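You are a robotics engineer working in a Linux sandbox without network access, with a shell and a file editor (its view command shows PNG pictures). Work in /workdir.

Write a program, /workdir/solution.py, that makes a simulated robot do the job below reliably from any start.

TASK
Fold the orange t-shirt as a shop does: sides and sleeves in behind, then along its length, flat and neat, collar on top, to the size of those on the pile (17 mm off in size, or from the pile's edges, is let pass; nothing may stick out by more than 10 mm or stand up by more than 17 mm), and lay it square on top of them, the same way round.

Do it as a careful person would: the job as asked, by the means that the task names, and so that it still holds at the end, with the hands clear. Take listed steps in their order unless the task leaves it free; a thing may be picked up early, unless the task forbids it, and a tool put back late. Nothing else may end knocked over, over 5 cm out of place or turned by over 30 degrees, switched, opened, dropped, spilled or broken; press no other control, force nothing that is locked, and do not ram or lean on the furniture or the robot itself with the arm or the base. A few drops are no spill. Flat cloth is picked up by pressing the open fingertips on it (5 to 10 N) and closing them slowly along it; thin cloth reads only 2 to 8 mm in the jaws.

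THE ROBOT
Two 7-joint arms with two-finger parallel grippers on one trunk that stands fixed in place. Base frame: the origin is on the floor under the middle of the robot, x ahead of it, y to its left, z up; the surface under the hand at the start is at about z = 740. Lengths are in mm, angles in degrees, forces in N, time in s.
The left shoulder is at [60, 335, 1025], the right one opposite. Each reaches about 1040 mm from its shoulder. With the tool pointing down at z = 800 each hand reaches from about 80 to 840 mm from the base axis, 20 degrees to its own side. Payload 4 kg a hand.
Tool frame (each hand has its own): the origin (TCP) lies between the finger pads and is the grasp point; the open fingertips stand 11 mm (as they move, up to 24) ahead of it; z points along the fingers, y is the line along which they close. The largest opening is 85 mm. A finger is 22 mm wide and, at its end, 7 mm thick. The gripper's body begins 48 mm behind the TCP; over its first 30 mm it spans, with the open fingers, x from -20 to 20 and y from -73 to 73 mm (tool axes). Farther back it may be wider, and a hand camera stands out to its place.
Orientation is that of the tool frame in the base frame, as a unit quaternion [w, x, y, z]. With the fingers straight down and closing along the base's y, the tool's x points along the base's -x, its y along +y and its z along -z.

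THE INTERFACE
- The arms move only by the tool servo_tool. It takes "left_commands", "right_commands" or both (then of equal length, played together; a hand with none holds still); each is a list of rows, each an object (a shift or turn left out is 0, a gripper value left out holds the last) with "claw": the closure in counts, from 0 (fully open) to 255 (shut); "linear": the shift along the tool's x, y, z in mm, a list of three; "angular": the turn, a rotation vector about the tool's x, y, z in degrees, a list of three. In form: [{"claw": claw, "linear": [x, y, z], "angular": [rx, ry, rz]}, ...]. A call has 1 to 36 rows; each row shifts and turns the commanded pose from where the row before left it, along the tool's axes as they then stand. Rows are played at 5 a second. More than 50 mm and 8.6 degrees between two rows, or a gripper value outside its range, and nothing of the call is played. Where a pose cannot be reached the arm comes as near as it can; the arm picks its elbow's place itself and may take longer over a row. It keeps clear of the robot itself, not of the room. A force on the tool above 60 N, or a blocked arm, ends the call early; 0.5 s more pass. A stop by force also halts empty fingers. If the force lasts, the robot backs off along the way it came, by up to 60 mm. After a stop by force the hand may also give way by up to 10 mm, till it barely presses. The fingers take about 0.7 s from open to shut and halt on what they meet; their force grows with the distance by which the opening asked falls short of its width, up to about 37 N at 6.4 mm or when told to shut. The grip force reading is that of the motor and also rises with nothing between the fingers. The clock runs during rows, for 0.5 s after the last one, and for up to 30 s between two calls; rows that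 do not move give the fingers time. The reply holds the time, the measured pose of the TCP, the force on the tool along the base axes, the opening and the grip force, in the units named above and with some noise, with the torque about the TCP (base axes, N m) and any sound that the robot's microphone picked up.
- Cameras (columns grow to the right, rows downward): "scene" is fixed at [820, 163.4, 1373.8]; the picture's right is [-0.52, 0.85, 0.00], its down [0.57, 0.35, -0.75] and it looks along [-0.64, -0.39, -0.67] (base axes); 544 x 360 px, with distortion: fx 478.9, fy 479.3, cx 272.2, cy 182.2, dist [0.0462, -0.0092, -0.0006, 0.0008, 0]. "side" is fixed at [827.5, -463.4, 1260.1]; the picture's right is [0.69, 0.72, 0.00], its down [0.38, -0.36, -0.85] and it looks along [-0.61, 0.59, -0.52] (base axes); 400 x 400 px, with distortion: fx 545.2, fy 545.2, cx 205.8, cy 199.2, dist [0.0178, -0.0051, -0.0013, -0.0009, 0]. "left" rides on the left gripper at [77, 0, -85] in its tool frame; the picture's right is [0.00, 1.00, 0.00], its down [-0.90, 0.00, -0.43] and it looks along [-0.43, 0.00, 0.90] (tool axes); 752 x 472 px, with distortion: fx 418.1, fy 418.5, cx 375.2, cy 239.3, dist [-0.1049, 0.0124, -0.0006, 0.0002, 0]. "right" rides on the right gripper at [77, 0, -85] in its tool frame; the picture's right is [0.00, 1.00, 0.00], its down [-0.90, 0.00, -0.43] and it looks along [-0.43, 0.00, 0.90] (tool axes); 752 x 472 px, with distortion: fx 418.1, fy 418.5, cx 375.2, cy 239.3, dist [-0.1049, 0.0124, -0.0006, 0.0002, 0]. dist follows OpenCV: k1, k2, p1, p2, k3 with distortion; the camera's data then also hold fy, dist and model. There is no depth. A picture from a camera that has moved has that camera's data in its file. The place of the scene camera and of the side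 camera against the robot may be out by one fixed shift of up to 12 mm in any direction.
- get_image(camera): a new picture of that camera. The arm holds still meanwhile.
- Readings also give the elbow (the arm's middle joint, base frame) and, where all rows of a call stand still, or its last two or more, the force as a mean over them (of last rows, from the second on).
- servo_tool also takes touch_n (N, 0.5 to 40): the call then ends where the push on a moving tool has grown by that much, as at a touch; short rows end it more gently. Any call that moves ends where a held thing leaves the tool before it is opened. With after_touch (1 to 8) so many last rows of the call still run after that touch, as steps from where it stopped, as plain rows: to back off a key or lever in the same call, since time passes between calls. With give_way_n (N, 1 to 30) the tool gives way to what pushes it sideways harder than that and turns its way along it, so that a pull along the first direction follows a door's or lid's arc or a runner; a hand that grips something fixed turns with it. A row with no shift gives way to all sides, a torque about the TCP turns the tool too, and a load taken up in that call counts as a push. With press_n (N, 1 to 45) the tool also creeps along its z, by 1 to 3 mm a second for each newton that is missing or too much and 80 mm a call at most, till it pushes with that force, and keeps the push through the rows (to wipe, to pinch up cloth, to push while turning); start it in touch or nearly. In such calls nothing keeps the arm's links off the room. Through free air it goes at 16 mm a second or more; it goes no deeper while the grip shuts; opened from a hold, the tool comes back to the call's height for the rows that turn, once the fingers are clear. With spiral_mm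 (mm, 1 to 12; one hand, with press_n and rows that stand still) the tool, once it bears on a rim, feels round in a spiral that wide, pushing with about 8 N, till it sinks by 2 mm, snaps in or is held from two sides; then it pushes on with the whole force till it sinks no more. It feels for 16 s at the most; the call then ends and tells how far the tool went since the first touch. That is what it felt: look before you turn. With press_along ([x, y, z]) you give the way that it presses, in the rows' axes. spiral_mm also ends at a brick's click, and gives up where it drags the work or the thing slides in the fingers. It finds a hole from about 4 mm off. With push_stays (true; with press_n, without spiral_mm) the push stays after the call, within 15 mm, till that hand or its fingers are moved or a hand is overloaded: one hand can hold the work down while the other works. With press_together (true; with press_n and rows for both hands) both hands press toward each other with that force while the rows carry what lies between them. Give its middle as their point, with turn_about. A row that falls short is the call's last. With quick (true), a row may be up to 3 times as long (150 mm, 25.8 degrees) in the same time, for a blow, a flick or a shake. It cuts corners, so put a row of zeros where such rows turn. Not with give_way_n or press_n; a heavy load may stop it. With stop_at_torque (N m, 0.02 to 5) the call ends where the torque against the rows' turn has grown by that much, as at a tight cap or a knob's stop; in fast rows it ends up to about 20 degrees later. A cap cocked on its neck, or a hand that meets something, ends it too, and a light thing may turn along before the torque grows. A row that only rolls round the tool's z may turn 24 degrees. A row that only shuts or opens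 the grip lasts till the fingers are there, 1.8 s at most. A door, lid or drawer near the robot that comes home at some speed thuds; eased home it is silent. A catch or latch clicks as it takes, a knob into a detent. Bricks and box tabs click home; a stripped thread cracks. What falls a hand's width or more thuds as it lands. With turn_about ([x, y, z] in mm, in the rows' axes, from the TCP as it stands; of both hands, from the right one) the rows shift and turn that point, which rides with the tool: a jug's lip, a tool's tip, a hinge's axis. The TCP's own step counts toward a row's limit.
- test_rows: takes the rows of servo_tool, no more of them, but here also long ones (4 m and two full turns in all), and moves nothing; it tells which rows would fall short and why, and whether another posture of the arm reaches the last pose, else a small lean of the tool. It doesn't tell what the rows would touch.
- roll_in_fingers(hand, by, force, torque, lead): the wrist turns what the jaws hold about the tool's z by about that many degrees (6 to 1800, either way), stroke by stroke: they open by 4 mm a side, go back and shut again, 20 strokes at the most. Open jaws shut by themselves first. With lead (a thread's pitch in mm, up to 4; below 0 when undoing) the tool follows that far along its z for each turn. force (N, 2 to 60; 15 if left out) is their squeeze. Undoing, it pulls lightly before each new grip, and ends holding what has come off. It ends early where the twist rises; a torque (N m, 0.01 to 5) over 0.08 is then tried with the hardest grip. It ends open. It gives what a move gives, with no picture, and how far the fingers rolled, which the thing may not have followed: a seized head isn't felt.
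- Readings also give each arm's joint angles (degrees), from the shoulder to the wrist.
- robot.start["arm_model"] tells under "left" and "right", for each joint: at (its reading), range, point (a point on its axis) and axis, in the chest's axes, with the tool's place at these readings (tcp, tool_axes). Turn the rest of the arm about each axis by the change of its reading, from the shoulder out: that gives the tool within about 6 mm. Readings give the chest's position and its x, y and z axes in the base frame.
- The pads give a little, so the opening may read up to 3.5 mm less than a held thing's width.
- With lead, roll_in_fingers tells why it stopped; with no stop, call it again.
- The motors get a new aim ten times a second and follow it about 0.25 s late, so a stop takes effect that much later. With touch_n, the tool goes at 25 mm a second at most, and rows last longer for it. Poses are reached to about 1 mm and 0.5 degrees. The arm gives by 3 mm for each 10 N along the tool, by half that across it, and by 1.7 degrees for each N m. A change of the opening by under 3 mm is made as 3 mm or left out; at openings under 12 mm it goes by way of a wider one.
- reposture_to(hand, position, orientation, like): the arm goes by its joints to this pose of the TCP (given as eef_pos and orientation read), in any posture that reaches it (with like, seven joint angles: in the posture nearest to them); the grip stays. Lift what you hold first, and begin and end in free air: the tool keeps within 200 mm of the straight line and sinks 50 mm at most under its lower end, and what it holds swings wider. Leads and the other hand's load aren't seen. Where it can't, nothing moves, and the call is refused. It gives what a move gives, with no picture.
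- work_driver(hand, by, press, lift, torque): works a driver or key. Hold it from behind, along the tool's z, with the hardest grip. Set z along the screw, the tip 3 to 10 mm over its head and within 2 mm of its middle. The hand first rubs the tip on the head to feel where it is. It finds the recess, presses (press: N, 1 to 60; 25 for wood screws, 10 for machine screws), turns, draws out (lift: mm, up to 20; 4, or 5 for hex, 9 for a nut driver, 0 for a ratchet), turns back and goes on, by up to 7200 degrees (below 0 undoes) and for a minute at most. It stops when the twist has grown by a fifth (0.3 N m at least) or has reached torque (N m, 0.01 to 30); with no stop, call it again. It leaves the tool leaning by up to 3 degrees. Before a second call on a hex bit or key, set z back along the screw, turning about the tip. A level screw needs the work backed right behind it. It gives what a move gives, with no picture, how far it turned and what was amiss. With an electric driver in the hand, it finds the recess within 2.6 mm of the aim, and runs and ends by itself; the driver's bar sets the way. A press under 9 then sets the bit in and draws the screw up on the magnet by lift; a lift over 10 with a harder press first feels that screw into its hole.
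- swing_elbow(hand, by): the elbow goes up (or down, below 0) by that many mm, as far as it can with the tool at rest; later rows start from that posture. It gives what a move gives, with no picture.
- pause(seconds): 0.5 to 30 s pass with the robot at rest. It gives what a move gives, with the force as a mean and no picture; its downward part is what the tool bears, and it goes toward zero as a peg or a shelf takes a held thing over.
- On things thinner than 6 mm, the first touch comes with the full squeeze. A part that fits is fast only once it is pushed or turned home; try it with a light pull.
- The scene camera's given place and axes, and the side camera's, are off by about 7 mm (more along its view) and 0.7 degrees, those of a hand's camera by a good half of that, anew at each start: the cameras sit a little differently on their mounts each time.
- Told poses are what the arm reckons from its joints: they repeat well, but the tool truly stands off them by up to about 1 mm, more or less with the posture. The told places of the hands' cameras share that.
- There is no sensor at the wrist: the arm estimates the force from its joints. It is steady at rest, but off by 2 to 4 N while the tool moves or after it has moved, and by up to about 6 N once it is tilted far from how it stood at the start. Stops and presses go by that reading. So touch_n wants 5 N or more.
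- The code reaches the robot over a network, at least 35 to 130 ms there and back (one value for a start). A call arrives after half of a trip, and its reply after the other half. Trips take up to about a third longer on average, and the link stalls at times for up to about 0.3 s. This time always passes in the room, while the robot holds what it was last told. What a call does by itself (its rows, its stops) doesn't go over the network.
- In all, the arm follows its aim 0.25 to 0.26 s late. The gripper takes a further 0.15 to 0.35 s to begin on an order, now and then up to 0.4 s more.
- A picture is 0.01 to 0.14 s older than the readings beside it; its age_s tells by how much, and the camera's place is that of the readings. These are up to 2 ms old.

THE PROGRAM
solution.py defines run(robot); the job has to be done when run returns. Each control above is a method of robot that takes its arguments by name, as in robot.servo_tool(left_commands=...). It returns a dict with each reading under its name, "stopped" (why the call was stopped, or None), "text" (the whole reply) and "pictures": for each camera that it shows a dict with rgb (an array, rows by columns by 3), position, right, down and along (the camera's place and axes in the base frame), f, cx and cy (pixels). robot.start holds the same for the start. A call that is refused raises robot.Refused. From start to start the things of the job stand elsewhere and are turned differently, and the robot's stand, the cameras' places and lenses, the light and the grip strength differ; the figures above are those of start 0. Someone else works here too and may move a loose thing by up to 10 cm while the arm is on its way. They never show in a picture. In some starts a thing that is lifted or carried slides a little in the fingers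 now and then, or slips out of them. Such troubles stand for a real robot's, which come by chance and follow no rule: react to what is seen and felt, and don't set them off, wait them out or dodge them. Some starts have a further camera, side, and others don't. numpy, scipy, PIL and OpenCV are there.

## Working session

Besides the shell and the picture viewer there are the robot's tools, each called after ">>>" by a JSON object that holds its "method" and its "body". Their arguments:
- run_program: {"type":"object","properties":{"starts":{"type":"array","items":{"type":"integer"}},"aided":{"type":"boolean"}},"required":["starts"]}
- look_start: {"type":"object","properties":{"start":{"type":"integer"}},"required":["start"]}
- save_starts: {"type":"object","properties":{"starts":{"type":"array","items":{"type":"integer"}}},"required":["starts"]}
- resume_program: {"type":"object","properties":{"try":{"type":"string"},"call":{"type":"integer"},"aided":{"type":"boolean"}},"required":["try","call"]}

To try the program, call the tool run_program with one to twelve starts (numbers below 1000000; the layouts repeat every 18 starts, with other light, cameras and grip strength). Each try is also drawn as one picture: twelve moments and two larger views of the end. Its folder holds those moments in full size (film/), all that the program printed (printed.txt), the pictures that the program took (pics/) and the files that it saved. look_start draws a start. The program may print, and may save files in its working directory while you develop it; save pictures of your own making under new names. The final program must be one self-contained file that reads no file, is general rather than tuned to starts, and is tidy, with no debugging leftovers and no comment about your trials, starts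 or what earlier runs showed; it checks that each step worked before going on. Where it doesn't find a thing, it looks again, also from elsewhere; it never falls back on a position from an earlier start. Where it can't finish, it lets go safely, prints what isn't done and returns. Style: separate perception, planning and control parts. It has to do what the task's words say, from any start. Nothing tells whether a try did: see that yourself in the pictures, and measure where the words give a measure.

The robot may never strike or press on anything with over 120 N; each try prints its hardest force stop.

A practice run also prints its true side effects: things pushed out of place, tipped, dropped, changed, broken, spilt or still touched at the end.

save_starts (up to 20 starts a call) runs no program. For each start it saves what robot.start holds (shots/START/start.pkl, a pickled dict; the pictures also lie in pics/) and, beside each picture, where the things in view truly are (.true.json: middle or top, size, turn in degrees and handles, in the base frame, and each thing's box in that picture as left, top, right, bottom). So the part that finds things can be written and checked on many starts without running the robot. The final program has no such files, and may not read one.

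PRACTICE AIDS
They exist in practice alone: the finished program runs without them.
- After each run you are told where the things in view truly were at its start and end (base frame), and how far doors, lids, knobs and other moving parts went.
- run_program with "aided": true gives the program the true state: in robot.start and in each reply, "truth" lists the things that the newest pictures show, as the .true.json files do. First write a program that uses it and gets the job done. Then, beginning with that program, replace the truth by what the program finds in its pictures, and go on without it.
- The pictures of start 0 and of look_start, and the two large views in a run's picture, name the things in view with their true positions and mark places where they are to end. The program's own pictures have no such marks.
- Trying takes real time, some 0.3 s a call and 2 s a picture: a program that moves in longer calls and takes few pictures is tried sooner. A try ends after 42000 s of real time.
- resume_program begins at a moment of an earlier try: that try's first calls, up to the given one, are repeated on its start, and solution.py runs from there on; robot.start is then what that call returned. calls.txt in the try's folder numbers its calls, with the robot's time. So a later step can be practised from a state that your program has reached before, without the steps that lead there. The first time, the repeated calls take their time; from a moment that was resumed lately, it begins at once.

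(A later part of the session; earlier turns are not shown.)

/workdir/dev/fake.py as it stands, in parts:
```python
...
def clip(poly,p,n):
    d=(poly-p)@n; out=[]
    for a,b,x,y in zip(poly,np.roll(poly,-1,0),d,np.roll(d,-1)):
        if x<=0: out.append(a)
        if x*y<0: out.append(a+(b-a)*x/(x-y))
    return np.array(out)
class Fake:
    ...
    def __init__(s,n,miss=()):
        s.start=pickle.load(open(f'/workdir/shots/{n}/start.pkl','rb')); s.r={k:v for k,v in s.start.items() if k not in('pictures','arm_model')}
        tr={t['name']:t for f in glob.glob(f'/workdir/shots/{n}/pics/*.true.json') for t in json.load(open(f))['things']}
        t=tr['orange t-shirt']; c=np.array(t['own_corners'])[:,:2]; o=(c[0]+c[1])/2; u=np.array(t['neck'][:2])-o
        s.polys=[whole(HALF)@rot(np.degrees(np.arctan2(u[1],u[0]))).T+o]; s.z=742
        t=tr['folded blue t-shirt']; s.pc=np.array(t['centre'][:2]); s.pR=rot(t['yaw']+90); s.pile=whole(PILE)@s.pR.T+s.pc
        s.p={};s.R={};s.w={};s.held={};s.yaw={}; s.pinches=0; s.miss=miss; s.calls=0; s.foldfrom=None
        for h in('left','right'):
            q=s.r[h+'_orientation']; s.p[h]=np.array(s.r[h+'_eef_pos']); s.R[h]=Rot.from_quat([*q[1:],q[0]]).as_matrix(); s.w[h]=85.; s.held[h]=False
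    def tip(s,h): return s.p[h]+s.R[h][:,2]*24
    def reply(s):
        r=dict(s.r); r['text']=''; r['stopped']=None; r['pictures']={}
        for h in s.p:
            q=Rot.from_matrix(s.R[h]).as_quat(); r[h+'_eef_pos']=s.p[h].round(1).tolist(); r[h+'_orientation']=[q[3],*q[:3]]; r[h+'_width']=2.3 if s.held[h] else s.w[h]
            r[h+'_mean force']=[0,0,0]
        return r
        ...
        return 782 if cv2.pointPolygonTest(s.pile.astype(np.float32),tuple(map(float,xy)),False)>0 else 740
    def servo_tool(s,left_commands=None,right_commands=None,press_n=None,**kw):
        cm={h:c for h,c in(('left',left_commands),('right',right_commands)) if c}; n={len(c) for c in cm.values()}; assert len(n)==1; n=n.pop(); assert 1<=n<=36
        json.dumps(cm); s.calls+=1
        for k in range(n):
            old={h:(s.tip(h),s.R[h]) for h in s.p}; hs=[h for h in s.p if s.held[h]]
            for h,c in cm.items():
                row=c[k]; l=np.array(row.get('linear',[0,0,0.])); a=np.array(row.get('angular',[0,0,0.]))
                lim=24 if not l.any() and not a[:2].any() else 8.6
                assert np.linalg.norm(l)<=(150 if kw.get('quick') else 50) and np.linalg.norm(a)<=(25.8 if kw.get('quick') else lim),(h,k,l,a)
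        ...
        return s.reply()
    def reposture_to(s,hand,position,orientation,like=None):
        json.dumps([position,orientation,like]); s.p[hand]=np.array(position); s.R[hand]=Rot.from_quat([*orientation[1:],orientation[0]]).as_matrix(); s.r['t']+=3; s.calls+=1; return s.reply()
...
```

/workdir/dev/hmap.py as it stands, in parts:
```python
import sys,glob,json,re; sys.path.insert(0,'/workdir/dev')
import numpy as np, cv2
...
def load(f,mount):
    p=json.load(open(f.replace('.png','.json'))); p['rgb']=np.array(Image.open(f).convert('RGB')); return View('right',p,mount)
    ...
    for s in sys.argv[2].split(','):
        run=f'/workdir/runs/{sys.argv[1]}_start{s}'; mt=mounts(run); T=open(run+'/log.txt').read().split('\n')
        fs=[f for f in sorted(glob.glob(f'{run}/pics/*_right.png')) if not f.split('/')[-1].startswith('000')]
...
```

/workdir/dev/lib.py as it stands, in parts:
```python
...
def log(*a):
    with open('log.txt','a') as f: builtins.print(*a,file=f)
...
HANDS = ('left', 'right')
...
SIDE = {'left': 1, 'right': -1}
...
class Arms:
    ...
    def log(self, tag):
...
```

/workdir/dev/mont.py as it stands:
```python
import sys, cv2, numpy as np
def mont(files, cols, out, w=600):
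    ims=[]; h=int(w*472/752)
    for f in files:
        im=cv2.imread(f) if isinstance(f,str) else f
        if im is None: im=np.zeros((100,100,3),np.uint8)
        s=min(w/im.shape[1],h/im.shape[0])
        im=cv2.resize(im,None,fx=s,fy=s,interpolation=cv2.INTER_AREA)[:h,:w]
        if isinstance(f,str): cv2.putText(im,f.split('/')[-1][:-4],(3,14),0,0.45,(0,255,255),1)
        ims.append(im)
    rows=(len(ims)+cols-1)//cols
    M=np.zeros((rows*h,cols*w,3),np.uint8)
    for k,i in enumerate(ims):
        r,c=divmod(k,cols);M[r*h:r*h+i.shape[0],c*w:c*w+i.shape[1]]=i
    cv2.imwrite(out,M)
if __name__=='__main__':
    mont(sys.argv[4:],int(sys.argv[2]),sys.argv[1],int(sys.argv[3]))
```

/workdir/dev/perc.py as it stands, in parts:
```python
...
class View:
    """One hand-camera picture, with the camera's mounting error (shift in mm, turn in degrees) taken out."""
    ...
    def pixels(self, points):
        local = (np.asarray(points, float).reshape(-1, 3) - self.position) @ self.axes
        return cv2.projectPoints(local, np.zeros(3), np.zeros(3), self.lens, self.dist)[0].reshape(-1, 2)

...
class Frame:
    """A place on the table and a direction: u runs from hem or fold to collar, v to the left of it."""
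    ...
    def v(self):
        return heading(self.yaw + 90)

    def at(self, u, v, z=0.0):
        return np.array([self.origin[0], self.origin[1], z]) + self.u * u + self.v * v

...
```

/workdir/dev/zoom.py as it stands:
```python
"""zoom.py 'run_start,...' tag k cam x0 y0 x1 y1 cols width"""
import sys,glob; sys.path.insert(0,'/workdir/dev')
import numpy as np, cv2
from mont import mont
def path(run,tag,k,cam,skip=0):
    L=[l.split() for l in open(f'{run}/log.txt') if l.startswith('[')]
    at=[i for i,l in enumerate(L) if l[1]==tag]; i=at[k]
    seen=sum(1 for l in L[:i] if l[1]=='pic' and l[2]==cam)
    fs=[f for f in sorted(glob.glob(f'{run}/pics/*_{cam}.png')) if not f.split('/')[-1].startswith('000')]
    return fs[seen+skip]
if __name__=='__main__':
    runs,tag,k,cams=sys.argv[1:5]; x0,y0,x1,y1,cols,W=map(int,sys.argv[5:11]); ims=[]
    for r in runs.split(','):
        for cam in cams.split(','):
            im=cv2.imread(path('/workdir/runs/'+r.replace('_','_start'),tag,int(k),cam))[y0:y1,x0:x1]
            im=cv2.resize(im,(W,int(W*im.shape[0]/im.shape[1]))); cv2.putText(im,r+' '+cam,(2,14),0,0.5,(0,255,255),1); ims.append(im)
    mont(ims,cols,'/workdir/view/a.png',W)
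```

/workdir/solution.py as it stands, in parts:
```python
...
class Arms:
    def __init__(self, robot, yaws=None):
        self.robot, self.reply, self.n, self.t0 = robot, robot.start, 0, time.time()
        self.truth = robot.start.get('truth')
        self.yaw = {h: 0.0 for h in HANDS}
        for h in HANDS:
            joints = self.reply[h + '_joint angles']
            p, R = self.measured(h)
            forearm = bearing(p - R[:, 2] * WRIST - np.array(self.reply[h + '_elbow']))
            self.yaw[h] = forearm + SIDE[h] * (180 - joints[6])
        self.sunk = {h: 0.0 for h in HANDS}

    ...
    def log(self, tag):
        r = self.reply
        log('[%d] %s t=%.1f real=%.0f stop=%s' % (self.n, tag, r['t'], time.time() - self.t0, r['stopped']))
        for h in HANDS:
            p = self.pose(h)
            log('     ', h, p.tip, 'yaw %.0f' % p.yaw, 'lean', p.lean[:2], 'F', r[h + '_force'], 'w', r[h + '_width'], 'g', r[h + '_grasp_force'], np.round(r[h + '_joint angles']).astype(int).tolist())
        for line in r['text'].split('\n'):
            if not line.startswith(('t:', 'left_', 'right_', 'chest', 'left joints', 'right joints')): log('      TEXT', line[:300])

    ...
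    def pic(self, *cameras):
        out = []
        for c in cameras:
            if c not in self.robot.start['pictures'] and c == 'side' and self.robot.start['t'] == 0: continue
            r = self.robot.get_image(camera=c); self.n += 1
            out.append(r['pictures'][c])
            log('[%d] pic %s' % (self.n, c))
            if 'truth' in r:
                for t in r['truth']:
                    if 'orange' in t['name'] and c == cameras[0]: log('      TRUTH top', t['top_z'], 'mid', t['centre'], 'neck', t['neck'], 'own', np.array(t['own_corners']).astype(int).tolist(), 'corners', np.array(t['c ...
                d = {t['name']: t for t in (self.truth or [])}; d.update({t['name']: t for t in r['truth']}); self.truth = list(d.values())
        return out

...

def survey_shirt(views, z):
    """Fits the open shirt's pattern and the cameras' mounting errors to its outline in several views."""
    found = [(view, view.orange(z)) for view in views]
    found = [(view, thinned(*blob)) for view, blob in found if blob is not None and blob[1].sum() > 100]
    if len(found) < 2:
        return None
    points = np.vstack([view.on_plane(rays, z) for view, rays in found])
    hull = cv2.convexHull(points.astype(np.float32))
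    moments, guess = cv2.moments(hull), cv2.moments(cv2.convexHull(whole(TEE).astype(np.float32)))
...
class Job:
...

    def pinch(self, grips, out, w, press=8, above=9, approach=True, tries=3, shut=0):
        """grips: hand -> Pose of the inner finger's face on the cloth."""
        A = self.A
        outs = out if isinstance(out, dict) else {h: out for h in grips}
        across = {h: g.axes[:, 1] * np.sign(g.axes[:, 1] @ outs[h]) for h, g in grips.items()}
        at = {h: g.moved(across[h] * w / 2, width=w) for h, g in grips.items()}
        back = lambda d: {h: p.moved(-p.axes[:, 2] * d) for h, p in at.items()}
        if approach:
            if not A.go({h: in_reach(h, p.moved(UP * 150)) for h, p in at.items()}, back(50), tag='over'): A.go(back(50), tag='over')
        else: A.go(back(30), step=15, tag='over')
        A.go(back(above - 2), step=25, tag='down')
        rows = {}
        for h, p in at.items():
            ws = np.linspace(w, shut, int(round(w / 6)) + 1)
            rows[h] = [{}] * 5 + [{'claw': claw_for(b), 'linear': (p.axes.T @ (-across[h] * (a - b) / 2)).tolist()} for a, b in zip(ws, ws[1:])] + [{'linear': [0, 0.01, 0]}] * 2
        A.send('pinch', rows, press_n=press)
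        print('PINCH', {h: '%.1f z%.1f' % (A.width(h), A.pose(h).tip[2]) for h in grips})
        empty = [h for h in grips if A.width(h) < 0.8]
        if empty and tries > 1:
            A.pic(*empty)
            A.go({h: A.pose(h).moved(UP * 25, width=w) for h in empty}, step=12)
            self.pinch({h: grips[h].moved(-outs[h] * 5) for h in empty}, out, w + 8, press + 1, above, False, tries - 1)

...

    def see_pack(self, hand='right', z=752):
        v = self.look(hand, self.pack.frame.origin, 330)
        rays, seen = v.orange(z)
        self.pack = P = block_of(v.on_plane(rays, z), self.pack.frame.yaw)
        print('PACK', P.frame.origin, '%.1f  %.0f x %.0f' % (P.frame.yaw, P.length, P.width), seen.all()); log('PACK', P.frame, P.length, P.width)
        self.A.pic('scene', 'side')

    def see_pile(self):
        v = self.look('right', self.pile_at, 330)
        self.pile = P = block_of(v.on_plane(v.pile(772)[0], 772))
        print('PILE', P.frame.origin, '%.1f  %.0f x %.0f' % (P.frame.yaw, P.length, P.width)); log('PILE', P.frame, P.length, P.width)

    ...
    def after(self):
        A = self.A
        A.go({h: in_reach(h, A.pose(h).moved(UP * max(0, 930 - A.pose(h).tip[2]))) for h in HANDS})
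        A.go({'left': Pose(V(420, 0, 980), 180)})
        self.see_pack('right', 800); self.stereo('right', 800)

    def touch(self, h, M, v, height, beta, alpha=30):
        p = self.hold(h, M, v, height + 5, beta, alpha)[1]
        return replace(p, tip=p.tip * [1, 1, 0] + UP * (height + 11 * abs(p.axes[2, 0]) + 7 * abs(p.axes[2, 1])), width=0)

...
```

View /workdir/view/a.png

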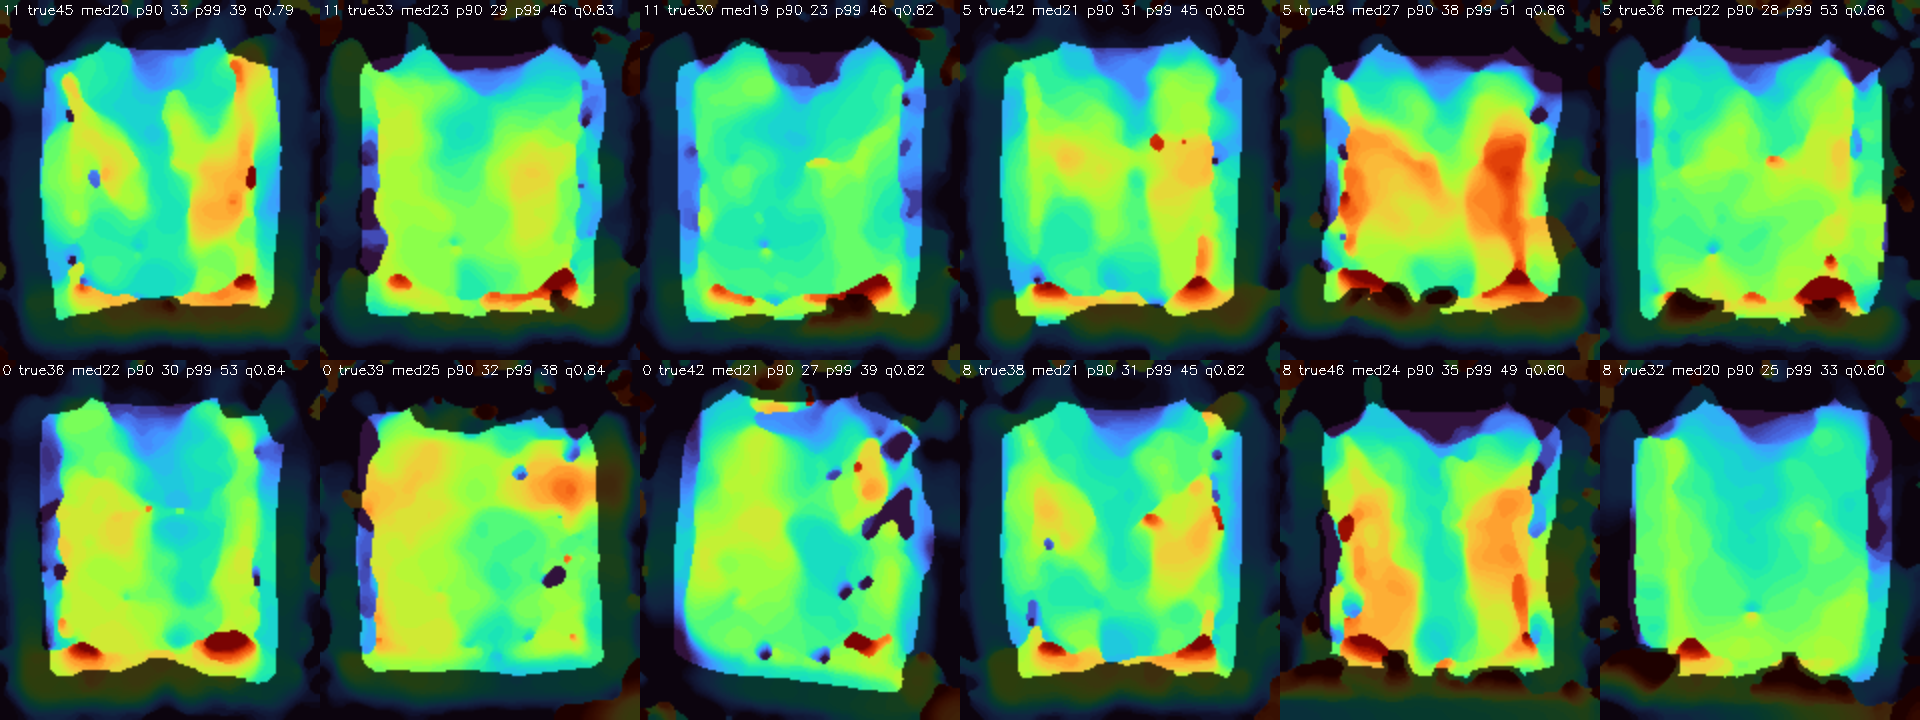

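```bash
cd /workdir; python3 dev/rows.py 008 530 11,5,0,8 'release:4:right,up:-1:right,look:-1:right' 3;  for s in 11 0; do echo "== $s"; awk '/^\[/{tag=$2} tag=="stroke"||tag=="down"||tag=="up"{print}' runs/008_start$s/log.txt | grep -v TRUTH | tail -32 | cut -c1-220; done
```

```text
== 11
      right [ 480.8 -401.  1047.9] yaw -180 lean [-0.  -0.1] F [-1.9, -0.7, 0.8] w 85.3 g 0.1 [-15, 16, -7, 83, 2, 81, 8]
[62] down t=134.7 real=1481 stop=None
      left [456.5 120.9 763.2] yaw 186 lean [-0.8  8.9] F [0.4, 0.2, -0.8] w 46.3 g 0.1 [8, 40, -20, 110, 10, 28, -38]
      right [475.2 -50.9 764.2] yaw -174 lean [ 1.2 -9.1] F [-2.9, -1.9, -2.4] w 46.3 g 0.0 [16, 44, -19, 99, 8, 36, -30]
[92] down t=177.3 real=2514 stop=None
      left [ 510.9 -432.   802.2] yaw 177 lean [ 2.1 42.4] F [-0.4, -1.1, -0.4] w 0.0 g 22.8 [44, 77, -27, 30, -7, 45, -36]
      right [ 508.1 -501.   802.2] yaw -183 lean [ -1.2 -30.2] F [-2.3, 0.6, 0.8] w 0.0 g 28.6 [-43, 50, -10, 81, -19, 67, 43]
[93] stroke t=179.7 real=2614 stop=None
      left [ 509.3 -409.4  793.8] yaw 177 lean [ 1.8 43.6] F [0.3, -17.3, 1.7] w 0.0 g 23.1 [39, 74, -29, 42, -8, 37, -32]
      right [ 508.  -525.7  791.4] yaw -182 lean [ -0.8 -31.9] F [-4.0, 18.6, 6.5] w 0.0 g 28.7 [-45, 54, -10, 76, -18, 71, 45]
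[94] up t=180.9 real=2649 stop=None
      left [ 517.  -381.   837.8] yaw 177 lean [ 1.9 33.5] F [-0.3, -0.8, -1.3] w 0.0 g 23.0 [44, 71, -21, 30, -4, 56, -42]
      right [ 503.4 -556.4  844. ] yaw -183 lean [ -1.8 -28.3] F [-2.8, -0.2, -2.0] w 0.0 g 29.3 [-46, 49, -9, 74, -17, 76, 43]
      OFF 14.9
[96] down t=183.8 real=2688 stop=None
      left [ 560.5 -435.1  805.9] yaw 178 lean [ 2.4 55. ] F [0.6, -0.9, -1.2] w 0.0 g 23.3 [36, 83, -37, 29, -15, 39, -19]
      right [ 558.3 -504.3  801.5] yaw -183 lean [ -1.3 -29.9] F [-4.1, 1.5, 3.3] w 0.0 g 29.4 [-40, 55, -10, 71, -18, 72, 39]
[97] stroke t=186.2 real=2771 stop=None
      left [ 562.  -404.1  795.5] yaw 178 lean [ 2.4 55.1] F [-0.7, -1.0, 1.3] w 0.0 g 23.1 [31, 81, -40, 39, -16, 34, -15]
      right [ 556.9 -544.6  791.8] yaw -183 lean [ -1.3 -30. ] F [-2.7, 3.5, 2.6] w 0.0 g 29.5 [-42, 58, -9, 64, -18, 76, 41]
[98] up t=188.1 real=2810 stop=None
      left [ 562.9 -392.2  846.7] yaw 177 lean [ 2.  44.9] F [-0.8, -0.5, -0.2] w 0.0 g 23.4 [38, 74, -28, 30, -11, 49, -30]
      right [ 555.7 -546.2  845.6] yaw -183 lean [ -1.3 -29.9] F [-0.8, -1.7, -3.3] w 0.0 g 28.5 [-42, 54, -9, 62, -18, 81, 38]
[100] down t=190.6 real=2832 stop=None
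      left [ 461.3 -430.   801. ] yaw 177 lean [ 1.6 33.1] F [-0.9, -0.1, 0.0] w 0.0 g 23.3 [51, 74, -17, 29, -6, 52, -47]
      right [ 458.2 -499.3  800.7] yaw -183 lean [ -1.4 -30. ] F [-2.6, 1.1, 2.4] w 0.0 g 29.2 [-47, 46, -10, 91, -18, 63, 47]
[101] stroke t=192.9 real=2914 stop=None
      left [ 463.5 -393.5  792. ] yaw 177 lean [ 1.5 33.7] F [0.9, -6.2, 3.7] w 0.0 g 23.0 [46, 69, -19, 45, -7, 42, -43]
      right [ 456.4 -537.2  791.7] yaw -182 lean [ -1.4 -30.4] F [-1.0, 6.5, 3.0] w 0.0 g 28.9 [-50, 50, -10, 85, -17, 66, 49]
[102] up t=194.7 real=2953 stop=None
      left [ 463.5 -387.9  841.8] yaw 178 lean [ 1.4 29. ] F [0.9, -0.7, -1.3] w 0.0 g 23.1 [49, 67, -15, 36, -5, 56, -48]
      right [ 455.9 -543.6  845.3] yaw -183 lean [ -1.6 -29.6] F [-1.0, -0.4, -2.9] w 0.0 g 28.5 [-50, 45, -10, 83, -17, 72, 47]
== 0
[62] down t=137.6 real=1582 stop=None
      left [461.6 117.8 764.9] yaw 184 lean [-16.5   8.4] F [-1.4, 2.3, -3.8] w 46.0 g 0.1 [27, 34, -2, 125, 24, 3, -56]
      right [469.2 -51.7 763. ] yaw -177 lean [ 0.4 -8.9] F [-1.3, 0.2, -0.7] w 46.4 g 0.2 [16, 43, -19, 100, 9, 34, -34]
[93] down t=181.6 real=2525 stop=None
      left [ 463.6 -494.6  802. ] yaw 157 lean [ 5.2 50.9] F [-1.8, 2.7, -0.4] w 0.0 g 29.0 [47, 81, -30, 29, -16, 38, -10]
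      right [ 423.8 -554.5  797.5] yaw -212 lean [-15.8 -25.5] F [-1.3, -0.5, -0.2] w 0.0 g 29.6 [-48, 41, 8, 104, -40, 56, 52]
[94] stroke t=183.6 real=2600 stop=None
      left [ 488.  -448.1  802.8] yaw 154 lean [-0.8 38.6] F [-8.3, -7.5, 2.5] w 0.0 g 29.1 [50, 75, -18, 29, -8, 46, -19]
      right [ 393.  -602.7  797.3] yaw -212 lean [-15.8 -26.5] F [4.7, 12.2, -0.3] w 0.0 g 29.9 [-54, 44, 9, 98, -37, 62, 55]
      OFF 11.0
[95] up t=184.7 real=2625 stop=None
      left [ 491.7 -448.8  847. ] yaw 155 lean [ 1.2 40.8] F [-6.9, -6.0, -1.4] w 0.0 g 29.2 [48, 74, -20, 27, -10, 50, -19]
      right [ 395.3 -602.1  845.1] yaw -212 lean [-16.1 -25.6] F [3.1, 9.8, -1.8] w 0.0 g 29.9 [-52, 38, 11, 97, -36, 67, 51]
[97] down t=187.2 real=2686 stop=None
      left [ 512.3 -516.1  803.1] yaw 163 lean [-4.7 58.3] F [-1.6, 1.8, -0.6] w 0.0 g 29.0 [46, 84, -34, 30, -18, 24, -6]
      right [ 463.8 -590.2  797.5] yaw -213 lean [-16.2 -24.4] F [0.7, -0.5, -0.2] w 0.0 g 29.4 [-46, 45, 9, 94, -40, 60, 46]
      OFF 10.5
[98] stroke t=189.0 real=2748 stop=None
      left [ 538.4 -467.4  802.6] yaw 157 lean [-10.2  43. ] F [-1.5, 3.1, -4.1] w 0.0 g 29.3 [50, 77, -14, 29, -9, 35, -20]
      right [ 432.4 -637.5  797.7] yaw -212 lean [-15.7 -25.2] F [-1.3, 1.3, -2.7] w 0.0 g 30.0 [-52, 47, 10, 88, -37, 66, 49]
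[99] up t=190.0 real=2771 stop=None
      left [ 533.5 -477.1  851.3] yaw 159 lean [-9.7 45.7] F [-1.8, 3.6, -0.9] w 0.0 g 28.9 [50, 74, -16, 29, -10, 36, -21]
      right [ 437.5 -628.   845.6] yaw -212 lean [-15.9 -25.4] F [-0.3, -0.8, -1.6] w 0.0 g 29.1 [-51, 42, 10, 88, -36, 70, 46]
[101] down t=192.8 real=2799 stop=None
      left [ 418.9 -468.8  800.1] yaw 152 lean [17.2 48. ] F [-1.9, 1.5, 0.3] w 0.0 g 29.2 [45, 81, -31, 28, -20, 49, -6]
      right [ 382.7 -528.8  797.2] yaw -212 lean [-15.9 -25.6] F [-0.9, 0.4, -0.7] w 0.0 g 29.4 [-50, 38, 8, 113, -42, 52, 58]
[102] stroke t=195.0 real=2862 stop=None
      left [ 453.1 -414.   799.4] yaw 151 lean [ 9.6 34.9] F [-3.9, 1.0, 1.0] w 0.0 g 28.3 [47, 75, -20, 29, -12, 56, -15]
      right [ 346.8 -583.6  797.3] yaw -212 lean [-16.  -25.5] F [-0.9, -0.8, -0.9] w 0.0 g 29.8 [-56, 40, 10, 107, -38, 58, 61]
[103] up t=196.0 real=2888 stop=None
      left [ 448.4 -423.4  848.7] yaw 152 lean [10.7 38.5] F [-0.3, 2.2, 1.2] w 0.0 g 28.6 [46, 72, -22, 30, -14, 57, -15]
      right [ 353.3 -574.9  846.1] yaw -212 lean [-16.1 -25.1] F [-1.0, -0.1, -1.2] w 0.0 g 29.8 [-54, 34, 11, 107, -36, 63, 56]
```

View /workdir/view/a.png

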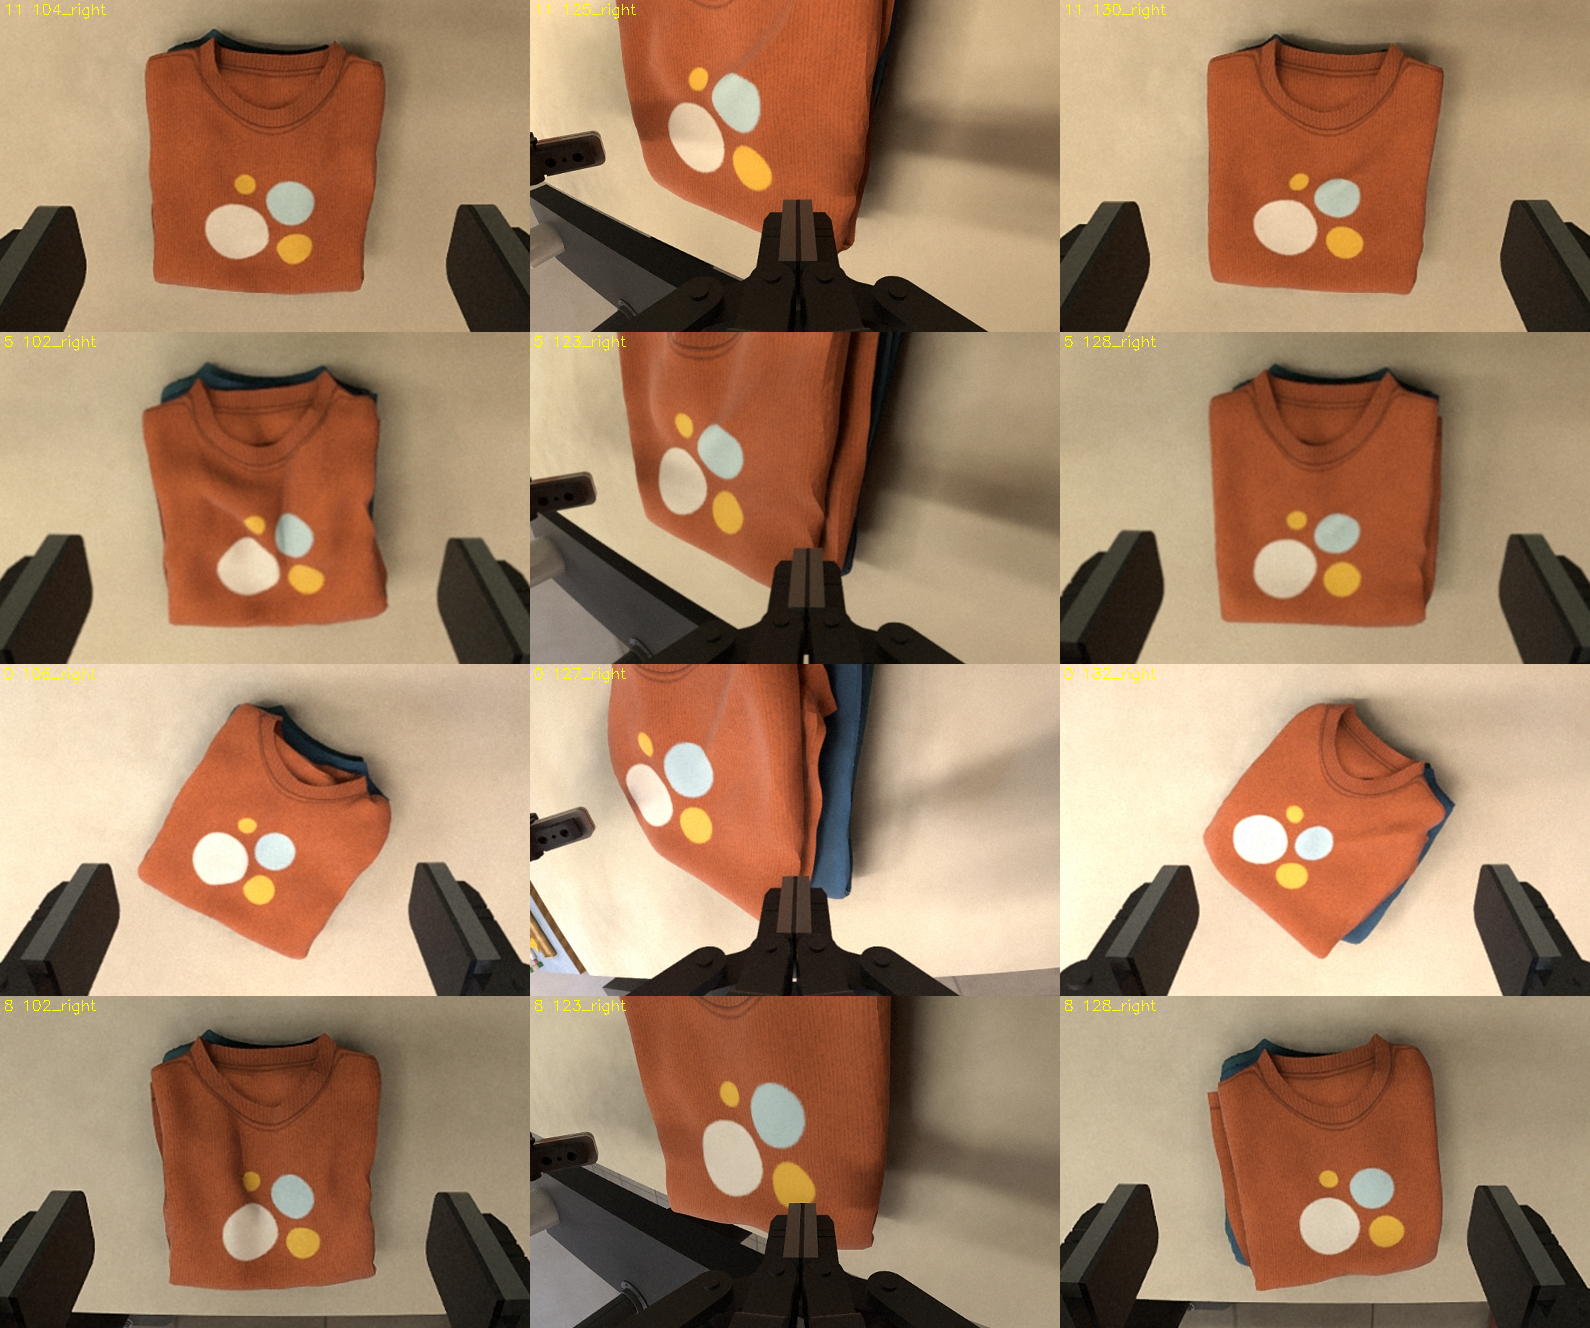

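```bash
cd /workdir; grep -n -B12 -A8 "left the tool" runs/006_start13/log.txt | cut -c1-250 | head -50; grep -h TEXT runs/008_start*/log.txt | sed 's/[0-9.]\+/N/g' | sort | uniq -c | sort -rn | head -20; grep -h -A4 "\] pinch" runs/008_start11/log.txt | tail -6 | cut -c1-250; sed -n 1,12p runs/008_start11/calls.txt | cut -c1-200
```

```text
82-[27] over t=54.4 real=744 stop=None
83-      left [699.2  74.2 792.1] yaw 270 lean [4.  6.2] F [0.5, 0.0, 0.4] w 48.4 g 0.1 [15, 68, -12, 33, 4, 81, -111]
84-      right [703.6 -65.2 792.3] yaw -270 lean [ 3.7 -6. ] F [-0.1, 1.3, 1.9] w 48.4 g 0.2 [16, 70, -15, 29, 7, 82, -113]
85-[28] down t=55.5 real=751 stop=None
86-      left [695.3  71.  750.6] yaw 270 lean [4.1 6.2] F [0.8, 0.3, 0.3] w 48.4 g 0.2 [15, 70, -12, 37, 4, 75, -111]
87-      right [700.6 -61.4 752.2] yaw -270 lean [ 4.1 -5.9] F [1.6, -0.1, 1.3] w 48.4 g 0.1 [16, 72, -14, 32, 7, 78, -113]
88-[29] pinch t=59.1 real=823 stop=None
89-      left [672.7  69.5 744.1] yaw 269 lean [3.9 6. ] F [3.9, -0.5, 7.5] w 7.2 g 7.1 [16, 67, -12, 46, 4, 69, -111]
90-      right [677.9 -59.8 743.5] yaw -271 lean [ 3.9 -6. ] F [3.0, -0.3, 5.4] w 6.4 g 3.7 [16, 68, -14, 43, 7, 71, -114]
91-[30] pic left
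92-      TRUTH top 769.0 mid [504.0, 3.0, 747.0] neck [693.0, 0.0, 742.0] own [[277, -32, 759], [279, 22, 757], [609, -44, 766], [605, 45, 759]] corners [[276, 89, 753], [276, -92, 743], [681, -83, 742], [673, 89, 740]]
93-[31] pic right
94:[32] fold t=60.4 real=851 stop=stopped in row 4 (right hand): the held thing left the tool; the commanded pose is now the measured one
95-      left [635.4  70.8 799.1] yaw 269 lean [4.1 5.8] F [0.7, -0.7, 0.0] w 4.0 g 35.3 [16, 57, -12, 57, 3, 68, -113]
96-      right [640.4 -60.5 798.6] yaw -271 lean [ 4.1 -5.9] F [0.6, 0.1, 0.3] w 0.0 g 22.6 [16, 59, -14, 53, 6, 70, -116]
97:      TEXT stopped in row 4 (right hand): the held thing left the tool; the commanded pose is now the measured one
98-      OFF 332.8
99-[33] release t=62.4 real=872 stop=None
100-      left [599.4  71.1 889. ] yaw 269 lean [3.9 6. ] F [1.6, -0.5, -0.3] w 20.0 g 0.0 [16, 47, -12, 61, 2, 74, -114]
101-      right [603.4 -59.7 888.5] yaw -271 lean [ 4.1 -5.9] F [0.6, 1.0, 0.8] w 20.0 g 0.2 [16, 49, -14, 58, 4, 75, -118]
102-[34] look t=65.5 real=876 stop=None
103-      left [ 479.3  399.5 1051.3] yaw 180 lean [0.1 0.2] F [-0.2, -0.9, 0.2] w 85.2 g 0.0 [-32, 19, -32, 82, 10, 83, 0]
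104-      right [ 451.     2.9 1070.4] yaw -180 lean [-15.1  -0. ] F [1.6, 0.0, 1.5] w 85.2 g 0.0 [26, 22, -33, 75, 25, 78, -60]
105-[35] pic right
--
[63] pinch t=138.2 real=1649 stop=None
      left [460.9  94.8 746.9] yaw 186 lean [-1.2  8.9] F [-1.7, 2.6, 9.4] w 6.0 g 21.7 [12, 42, -18, 108, 10, 27, -41]
      right [473.7 -24.4 747. ] yaw -174 lean [ 0.8 -9. ] F [-2.1, -4.4, 8.4] w 5.2 g 24.2 [20, 46, -18, 97, 8, 34, -32]
[64] pic left
      TRUTH top 786.0 mid [466.0, 33.0, 752.0] neck [573.0, 42.0, 742.0] own [[550, 74, 750], [558, 21, 750], [490, 79, 746], [506, -2, 755]] corners [[368, 108, 766], [389, -64, 747], [561, -46, 754], [541, 132, 750]]
1 1.8 s servo_tool
2 1.9 s get_image
3 2.0 s get_image
4 4.9 s servo_tool
5 5.0 s get_image
6 5.1 s get_image
7 8.2 s servo_tool
8 8.3 s get_image
9 8.3 s get_image
10 10.9 s servo_tool
11 11.0 s get_image
12 14.8 s servo_tool
```

```bash
cd /workdir; cat > dev/t3.py <<'E'
import sys,re,json; sys.path.insert(0,'/workdir/dev')
from hmap import *
from zoom import path
def mnt(run,h):
    t=open(run+'/log.txt').read(); m=re.search(r"'%s': array\((\[.*?\])\)"%h,t[t.index('SURVEY'):],re.S); return np.array(eval(m[1]))
for r in '007_3,007_16,008_13,007_11,007_7,007_0,007_13,008_11,008_7,008_5,008_0,008_8'.split(','):
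    run='/workdir/runs/'+r.replace('_','_start'); T=open(run+'/log.txt').read().split('\n'); i=[k for k,l in enumerate(T) if '] pinch' in l][-1]; out=r
    for j,h in enumerate(HANDS):
        m=re.search(r'\[(.*?)\] yaw (\S+)',T[i+1+j]); tip=np.array(m[1].split(),float); yaw=float(m[2])-180*SIDE[h]
        f=path(run,'pinch',-1,h); p=json.load(open(f.replace('.png','.json'))); p['rgb']=np.array(Image.open(f).convert('RGB')); v=View(h,p,mnt(run,h))
        F=Frame(tip[:2],yaw); res=[]
        for u in (14,18,22,30):
            vs=np.arange(0,45,0.5); px=v.pixels([F.at(u,SIDE[h]*x,743) for x in vs]).astype(np.float32); c=cv2.remap(v.rgb,px[None,:,0],px[None,:,1],cv2.INTER_LINEAR)[0]
            o=c[:,0]-1.45*c[:,1]>2; res.append(vs[o].max() if o.any() else -1)
        out+='   %s %s'%(h,np.array(res))
    print(out)
E
python3 dev/t3.py; python3 - <<'E'
import json,glob
for s in range(18):
    t={x['name']:x for f in glob.glob(f'/workdir/shots/{s}/pics/*.true.json') for x in json.load(open(f))['things']}
    print(s,[(k.replace('folded ',''),v.get('foot_top_z')) for k,v in t.items() if 'orange' not in k])
E
```

```text
007_3   left [14.5 17.  19.  22.5]   right [12.5 13.5 14.5 17. ]
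007_16   left [ 7.5  9.5 11.  14.5]   right [20.5 20.5 21.  22. ]
008_13   left [ 8.5 13.5 15.  17. ]   right [15.  15.5 17.  19.5]
007_11   left [ 4.5  9.  12.  16. ]   right [10.5 12.5 15.  18. ]
007_7   left [14.5 17.5 20.  23.5]   right [17.  19.5 22.  24.5]
007_0   left [16.5 18.  19.5 22.5]   right [ 5.5  7.5 10.  12.5]
007_13   left [13.  15.  17.5 22. ]   right [15.5 18.  20.  25. ]
008_11   left [11.  14.  16.  19.5]   right [ 9.5 13.  16.  19.5]
008_7   left [13.  15.5 17.  20. ]   right [13.5 15.5 17.5 20.5]
008_5   left [ 5.5  8.  10.5 14.5]   right [ 6.5  7.5  9.  12.5]
008_0   left [20.  21.  22.5 25. ]   right [14.  18.  20.5 24.5]
008_8   left [ 7.5 11.  12.5 15. ]   right [ 8.5 11.  12.  14. ]
0 [('blue t-shirt', [761.0, 782.0]), ('teal t-shirt', [738.0, 762.0])]
1 [('blue t-shirt', [761.0, 782.0]), ('teal t-shirt', [738.0, 762.0]), ('glazed planter', [740.0, 910.0])]
2 [('blue t-shirt', [761.0, 782.0]), ('teal t-shirt', [738.0, 762.0])]
3 [('blue t-shirt', [761.0, 782.0]), ('teal t-shirt', [738.0, 762.0])]
4 [('blue t-shirt', [761.0, 782.0]), ('teal t-shirt', [738.0, 762.0])]
5 [('blue t-shirt', [761.0, 782.0]), ('teal t-shirt', [738.0, 762.0])]
6 [('blue t-shirt', [761.0, 782.0]), ('teal t-shirt', [738.0, 762.0])]
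7 [('blue t-shirt', [761.0, 782.0]), ('teal t-shirt', [738.0, 762.0]), ('glazed planter', [740.0, 910.0])]
8 [('blue t-shirt', [761.0, 782.0]), ('teal t-shirt', [738.0, 762.0])]
9 [('blue t-shirt', [761.0, 782.0]), ('teal t-shirt', [738.0, 762.0])]
10 [('blue t-shirt', [761.0, 782.0]), ('teal t-shirt', [738.0, 762.0])]
11 [('blue t-shirt', [761.0, 782.0]), ('teal t-shirt', [738.0, 762.0])]
12 [('blue t-shirt', [761.0, 782.0]), ('teal t-shirt', [738.0, 762.0])]
13 [('blue t-shirt', [761.0, 782.0]), ('teal t-shirt', [738.0, 762.0])]
14 [('blue t-shirt', [761.0, 782.0]), ('teal t-shirt', [738.0, 762.0]), ('glazed planter', [740.0, 910.0])]
15 [('blue t-shirt', [761.0, 782.0]), ('teal t-shirt', [738.0, 762.0])]
16 [('blue t-shirt', [761.0, 782.0])]
17 [('blue t-shirt', [761.0, 782.0]), ('teal t-shirt', [738.0, 762.0])]
```

>>> {"method": "save_starts", "body": {"starts": [18,29,36,1001,20002,300003,777777,54321]}}

```text
shots/18: start.pkl, pics/000_scene.true.json, pics/000_right.true.json, pics/000_left.true.json, pics/000_side.true.json
shots/29: start.pkl, pics/000_scene.true.json, pics/000_right.true.json, pics/000_left.true.json, pics/000_side.true.json
shots/36: start.pkl, pics/000_scene.true.json, pics/000_right.true.json, pics/000_left.true.json, pics/000_side.true.json
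shots/1001: start.pkl, pics/000_scene.true.json, pics/000_right.true.json, pics/000_left.true.json, pics/000_side.true.json
shots/20002: start.pkl, pics/000_scene.true.json, pics/000_right.true.json, pics/000_left.true.json, pics/000_side.true.json
shots/300003: start.pkl, pics/000_scene.true.json, pics/000_right.true.json, pics/000_left.true.json, pics/000_side.true.json
shots/777777: start.pkl, pics/000_scene.true.json, pics/000_right.true.json, pics/000_left.true.json, pics/000_side.true.json
shots/54321: start.pkl, pics/000_scene.true.json, pics/000_right.true.json, pics/000_left.true.json, pics/000_side.true.json
```

```bash
mkdir -p /workdir/src; cd /workdir/src; cat > 1_geometry.py <<'E'
"""Folds the orange t-shirt as a shop does and lays it square on the pile of folded ones.

The shirt lies back up. Both hands fold its sides in and lay the collar end over the hem. One hand tows the
folded shirt round till it points as the pile does. Both carry it by its side edges, lay it on the pile and
smooth it. Only the hand cameras are used. Lengths are in mm, angles in degrees, forces in N.
"""
from dataclasses import dataclass, field, replace

import cv2
import numpy as np
from scipy.optimize import least_squares
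from scipy.spatial.transform import Rotation

HANDS = ('left', 'right')
SIDE = {'left': 1, 'right': -1}
SHOULDER = {'left': np.array([60.0, 335.0, 1025.0]), 'right': np.array([60.0, -335.0, 1025.0])}
UP = np.array([0.0, 0.0, 1.0])
TOOL_DOWN = np.diag([-1.0, 1.0, -1.0])
TABLE = 740.0
TIP = 24.0              # shut fingertips, ahead of the TCP
WRIST = 309.5           # wrist joint, behind the TCP
REACH = (272.0, 717.0)  # from shoulder to wrist
FINGER_WIDTH, FINGER_THICKNESS, FULLY_OPEN = 22.0, 7.0, 85.0


# ================================================================ geometry

def vector(*parts):
    return np.array(parts, float)


def turn(rotation_vector):
    return Rotation.from_rotvec(np.asarray(rotation_vector, float), degrees=True).as_matrix()


def heading(yaw):
    return vector(np.cos(np.radians(yaw)), np.sin(np.radians(yaw)), 0)


def bearing(way):
    return float(np.degrees(np.arctan2(way[1], way[0])))


def wrap(angle):
    return (angle + 180.0) % 360.0 - 180.0


@dataclass
class Frame:
    """A place and a direction on the table: u runs toward the collar, v to the left of that."""
    origin: np.ndarray
    yaw: float

    @property
    def u(self):
        return heading(self.yaw)

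    @property
    def v(self):
        return heading(self.yaw + 90)

    def at(self, u, v, z=0.0):
        return vector(self.origin[0], self.origin[1], z) + self.u * u + self.v * v

    def local(self, points):
        return (np.asarray(points)[..., :2] - self.origin) @ np.array([self.u[:2], self.v[:2]]).T

    def shifted(self, u, v):
        return Frame(self.at(u, v)[:2], self.yaw)

    def glide(self, goal, step):
        """Frames that lead to the goal, starting and ending slowly."""
        swing = wrap(goal.yaw - self.yaw)
        count = int((np.linalg.norm(goal.origin - self.origin) + 4 * abs(swing)) / step) + 2
        parts = (1 - np.cos(np.linspace(0, np.pi, count + 1)[1:])) / 2
        return [Frame(self.origin + (goal.origin - self.origin) * part, self.yaw + swing * part) for part in parts]


@dataclass
class Pose:
    """A hand's pose: its shut fingertips' place, its yaw (not wrapped, as the wrist cannot turn for ever),
    the wrist's lean (a level vector, in degrees) and the jaws' opening (None keeps it)."""
    tip: np.ndarray
    yaw: float
    lean: np.ndarray = field(default_factory=lambda: np.zeros(3))
    width: float = None

    @classmethod
    def of(cls, tip, axes, near_yaw, width=None):
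        level = -axes[:, 2] * [1, 1, 0]
        lean = level / max(np.linalg.norm(level), 1e-9) * np.degrees(np.arccos(np.clip(-axes[2, 2], -1, 1)))
        yaw = bearing((turn(np.cross(UP, lean)).T @ axes @ TOOL_DOWN)[:, 0])
        return cls(tip, near_yaw + wrap(yaw - near_yaw), lean, width)

    @property
    def axes(self):
        return turn(np.cross(UP, self.lean)) @ turn(UP * self.yaw) @ TOOL_DOWN

    @property
    def tcp(self):
        return self.tip - self.axes[:, 2] * TIP

    @property
    def wrist(self):
        return self.tip - self.axes[:, 2] * (TIP + WRIST)

    def across(self, way):
        """The jaws' closing line, pointing to the given side."""
        line = self.axes[:, 1]
        return line * np.sign(line @ way)

    def moved(self, shift, **changes):
        return replace(self, tip=self.tip + shift, **changes)

    def at_height(self, z):
        return self.moved(UP * (z - self.tip[2]))

    def tipped(self, way, angle):
        """The pose with the wrist swung that way about the fingertips."""
        return Pose.of(self.tip, turn(np.cross(UP, way) * angle) @ self.axes, self.yaw, self.width)

    def toward(self, other, part):
        return Pose(self.tip + (other.tip - self.tip) * part, self.yaw + (other.yaw - self.yaw) * part,
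                    self.lean + (other.lean - self.lean) * part, other.width)


def gap_to(polygon, points):
    """Signed distances of points from a closed polygon's edges (above 0 outside)."""
    edge = np.roll(polygon, -1, 0) - polygon
    offset = points[:, None] - polygon
    part = np.clip((offset * edge).sum(2) / np.maximum((edge * edge).sum(1), 1e-9), 0, 1)
    distance = np.linalg.norm(offset - part[..., None] * edge, axis=2).min(1)
    straddles = (offset[..., 1] < 0) != (offset[..., 1] < edge[:, 1])
    crossing = offset[..., 0] < edge[:, 0] * offset[..., 1] / np.where(edge[:, 1] == 0, 1e-9, edge[:, 1])
    return np.where((straddles & crossing).sum(1) % 2 == 1, -distance, distance)


def extent(polygon, axis, at):
    """How far a polygon reaches along one axis (least, most) where the other coordinate is `at`."""
    start, end, other = polygon, np.roll(polygon, -1, 0), 1 - axis
    crosses = (start[:, other] < at) != (end[:, other] < at)
    start, end = start[crosses], end[crosses]
    part = (at - start[:, other]) / (end[:, other] - start[:, other])
    hits = start[:, axis] + (end[:, axis] - start[:, axis]) * part
    return float(hits.min()), float(hits.max())


def clipped(polygon, beyond):
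    """The part of a polygon on one side of a line, given how far each corner lies beyond that line."""
    kept = []
    for start, end, first, second in zip(polygon, np.roll(polygon, -1, 0), beyond, np.roll(beyond, -1)):
        if first <= 0:
            kept.append(start)
        if first * second < 0:
            kept.append(start + (end - start) * first / (first - second))
    return np.array(kept)


E
cat > 2_perception.py <<'E'
# ================================================================ perception

# A first guess at half of a t-shirt's outline (u, v): hem corner, armpit, bottom and top of the cuff,
# shoulder, foot and point of the neckband, and the neckline. Size and shape are fitted to the pictures.
TEE = np.array([[0, 166], [261, 166], [247, 203], [338, 261], [404, 140], [432, 68], [446, 53], [435, 30], [431, 0]], float)
CUFF_TOP = 3


@dataclass
class Shirt:
    """The shirt at full length: a frame at the middle of its hem, half of its pattern, and for each folded
    side (1 left, -1 right) the fold's distance from the middle line at the hem and at the collar."""
    frame: Frame
    half: np.ndarray
    folds: dict = field(default_factory=dict)

    @property
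    def length(self):
        return float(self.half[:, 0].max())

    @property
    def pattern(self):
        return np.vstack([self.half, self.half[-2::-1] * [1, -1]])

    @property
    def outline(self):
        polygon = self.pattern
        for side, fold in self.folds.items():
            polygon = clipped(polygon, side * polygon[:, 1] - self.along(fold, polygon[:, 0]))
        return polygon

    @property
    def midline(self):
        """The frame whose u runs midway between the two side folds."""
        at_hem, at_collar = (self.folds[1] - self.folds[-1]) / 2
        return Frame(self.frame.at(0, at_hem)[:2], self.frame.yaw + bearing([self.length, at_collar - at_hem]))

    def along(self, fold, u):
        return fold[0] + (fold[1] - fold[0]) * u / self.length

    def folded(self, side, fold):
        return replace(self, folds={**self.folds, side: np.asarray(fold, float)})


@dataclass
class Pack:
    """A folded shirt: a frame at its middle, its size, and its outline in that frame."""
    frame: Frame
    length: float
    width: float
    outline: np.ndarray


def orangeness(rgb):
    red, green, blue = np.moveaxis(rgb, -1, 0)
    return np.minimum(red - 1.45 * green, 0.8 * green - blue + 4) - 2


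def coolness(rgb):
    red, green, blue = np.moveaxis(rgb, -1, 0)
    return np.maximum(green, blue) - 1.2 * red - 4


def on_table(point):
    return 150 < point[0] < 950 and abs(point[1]) < 680


def thinned(points, count):
    return points[::max(1, len(points) // count)]


class View:
    """A hand camera's picture, with the camera's mounting error (a shift and a turn) taken out."""

    def __init__(self, hand, picture, mount, jaws_open=True):
        self.hand, self.picture, self.jaws_open = hand, picture, jaws_open
        self.lens = np.array([[picture['f'], 0, picture['cx']], [0, picture.get('fy', picture['f']), picture['cy']], [0, 0, 1]])
        self.dist = np.array(picture.get('dist', np.zeros(5)), float)
        self.rgb = cv2.GaussianBlur(np.asarray(picture['rgb'], np.float32), (0, 0), 0.8)
        self.set_mount(mount)

    def set_mount(self, mount):
        told = np.array([self.picture[key] for key in ('right', 'down', 'along')], float).T
        self.position = np.array(self.picture['position'], float) + told @ mount[:3]
        self.axes = told @ turn(mount[3:])

    def on_plane(self, rays, z):
        ways = rays @ self.axes.T
        return (self.position + ways * ((z - self.position[2]) / np.minimum(ways[:, 2], -1e-3))[:, None])[:, :2]

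    def sample(self, image, points):
        """An image's values at a grid of points in the room."""
        local = (points.reshape(-1, 3) - self.position) @ self.axes
        pixels = cv2.projectPoints(local, np.zeros(3), np.zeros(3), self.lens, self.dist)[0]
        return cv2.remap(image, pixels.reshape(*points.shape[:2], 2).astype(np.float32), None, cv2.INTER_LINEAR)

    def regions(self, score):
        """Each region where score > 0: the rays of its outline, which of them are true edges rather than the
        picture's border or the hand's own fingers, and its mask."""
        fine = (cv2.resize(score, None, fx=2, fy=2, interpolation=cv2.INTER_LINEAR) > 0).astype(np.uint8)
        fine = cv2.morphologyEx(fine, cv2.MORPH_OPEN, np.ones((5, 5), np.uint8))
        for contour in cv2.findContours(fine, cv2.RETR_EXTERNAL, cv2.CHAIN_APPROX_NONE)[0]:
            if cv2.contourArea(contour) < 1600:
                continue
            pixels = (contour[::2, 0] - 0.5) / 2
            flat = cv2.undistortPointsIter(pixels[:, None], self.lens, self.dist, None, None,
                                           (cv2.TERM_CRITERIA_COUNT, 20, 0))[:, 0]
            inside = (pixels > 3).all(1) & (pixels < np.array(score.shape[::-1]) - 4).all(1)
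            at_fingers = (flat[:, 1] > 0.08) & (np.abs(flat[:, 0]) >= (0.27 if self.jaws_open else 0))
            mask = cv2.fillPoly(np.zeros(score.shape, np.uint8), [np.round(pixels).astype(np.int32)], 1) > 0
            yield np.column_stack([flat, np.ones(len(flat))]), inside & ~at_fingers, mask

    def biggest(self, regions, z, most):
        """Of those regions that could be a shirt on the table, the biggest, or None."""
        best, best_area = None, 4e3
        for region in regions:
            outline = self.on_plane(region[0], z)
            area = cv2.contourArea(outline.astype(np.float32))
            if best_area < area < most and on_table(outline.mean(0)):
                best, best_area = region, area
        return best

    def orange(self, z):
        """The orange shirt's region, or None."""
        redness = self.rgb[..., 0] / (self.rgb[..., 1] + 1)
        regions = (region for region in self.regions(orangeness(self.rgb)) if np.median(redness[region[2]]) > 1.65)
        return self.biggest(regions, z, 4e5)

    def pile(self, z):
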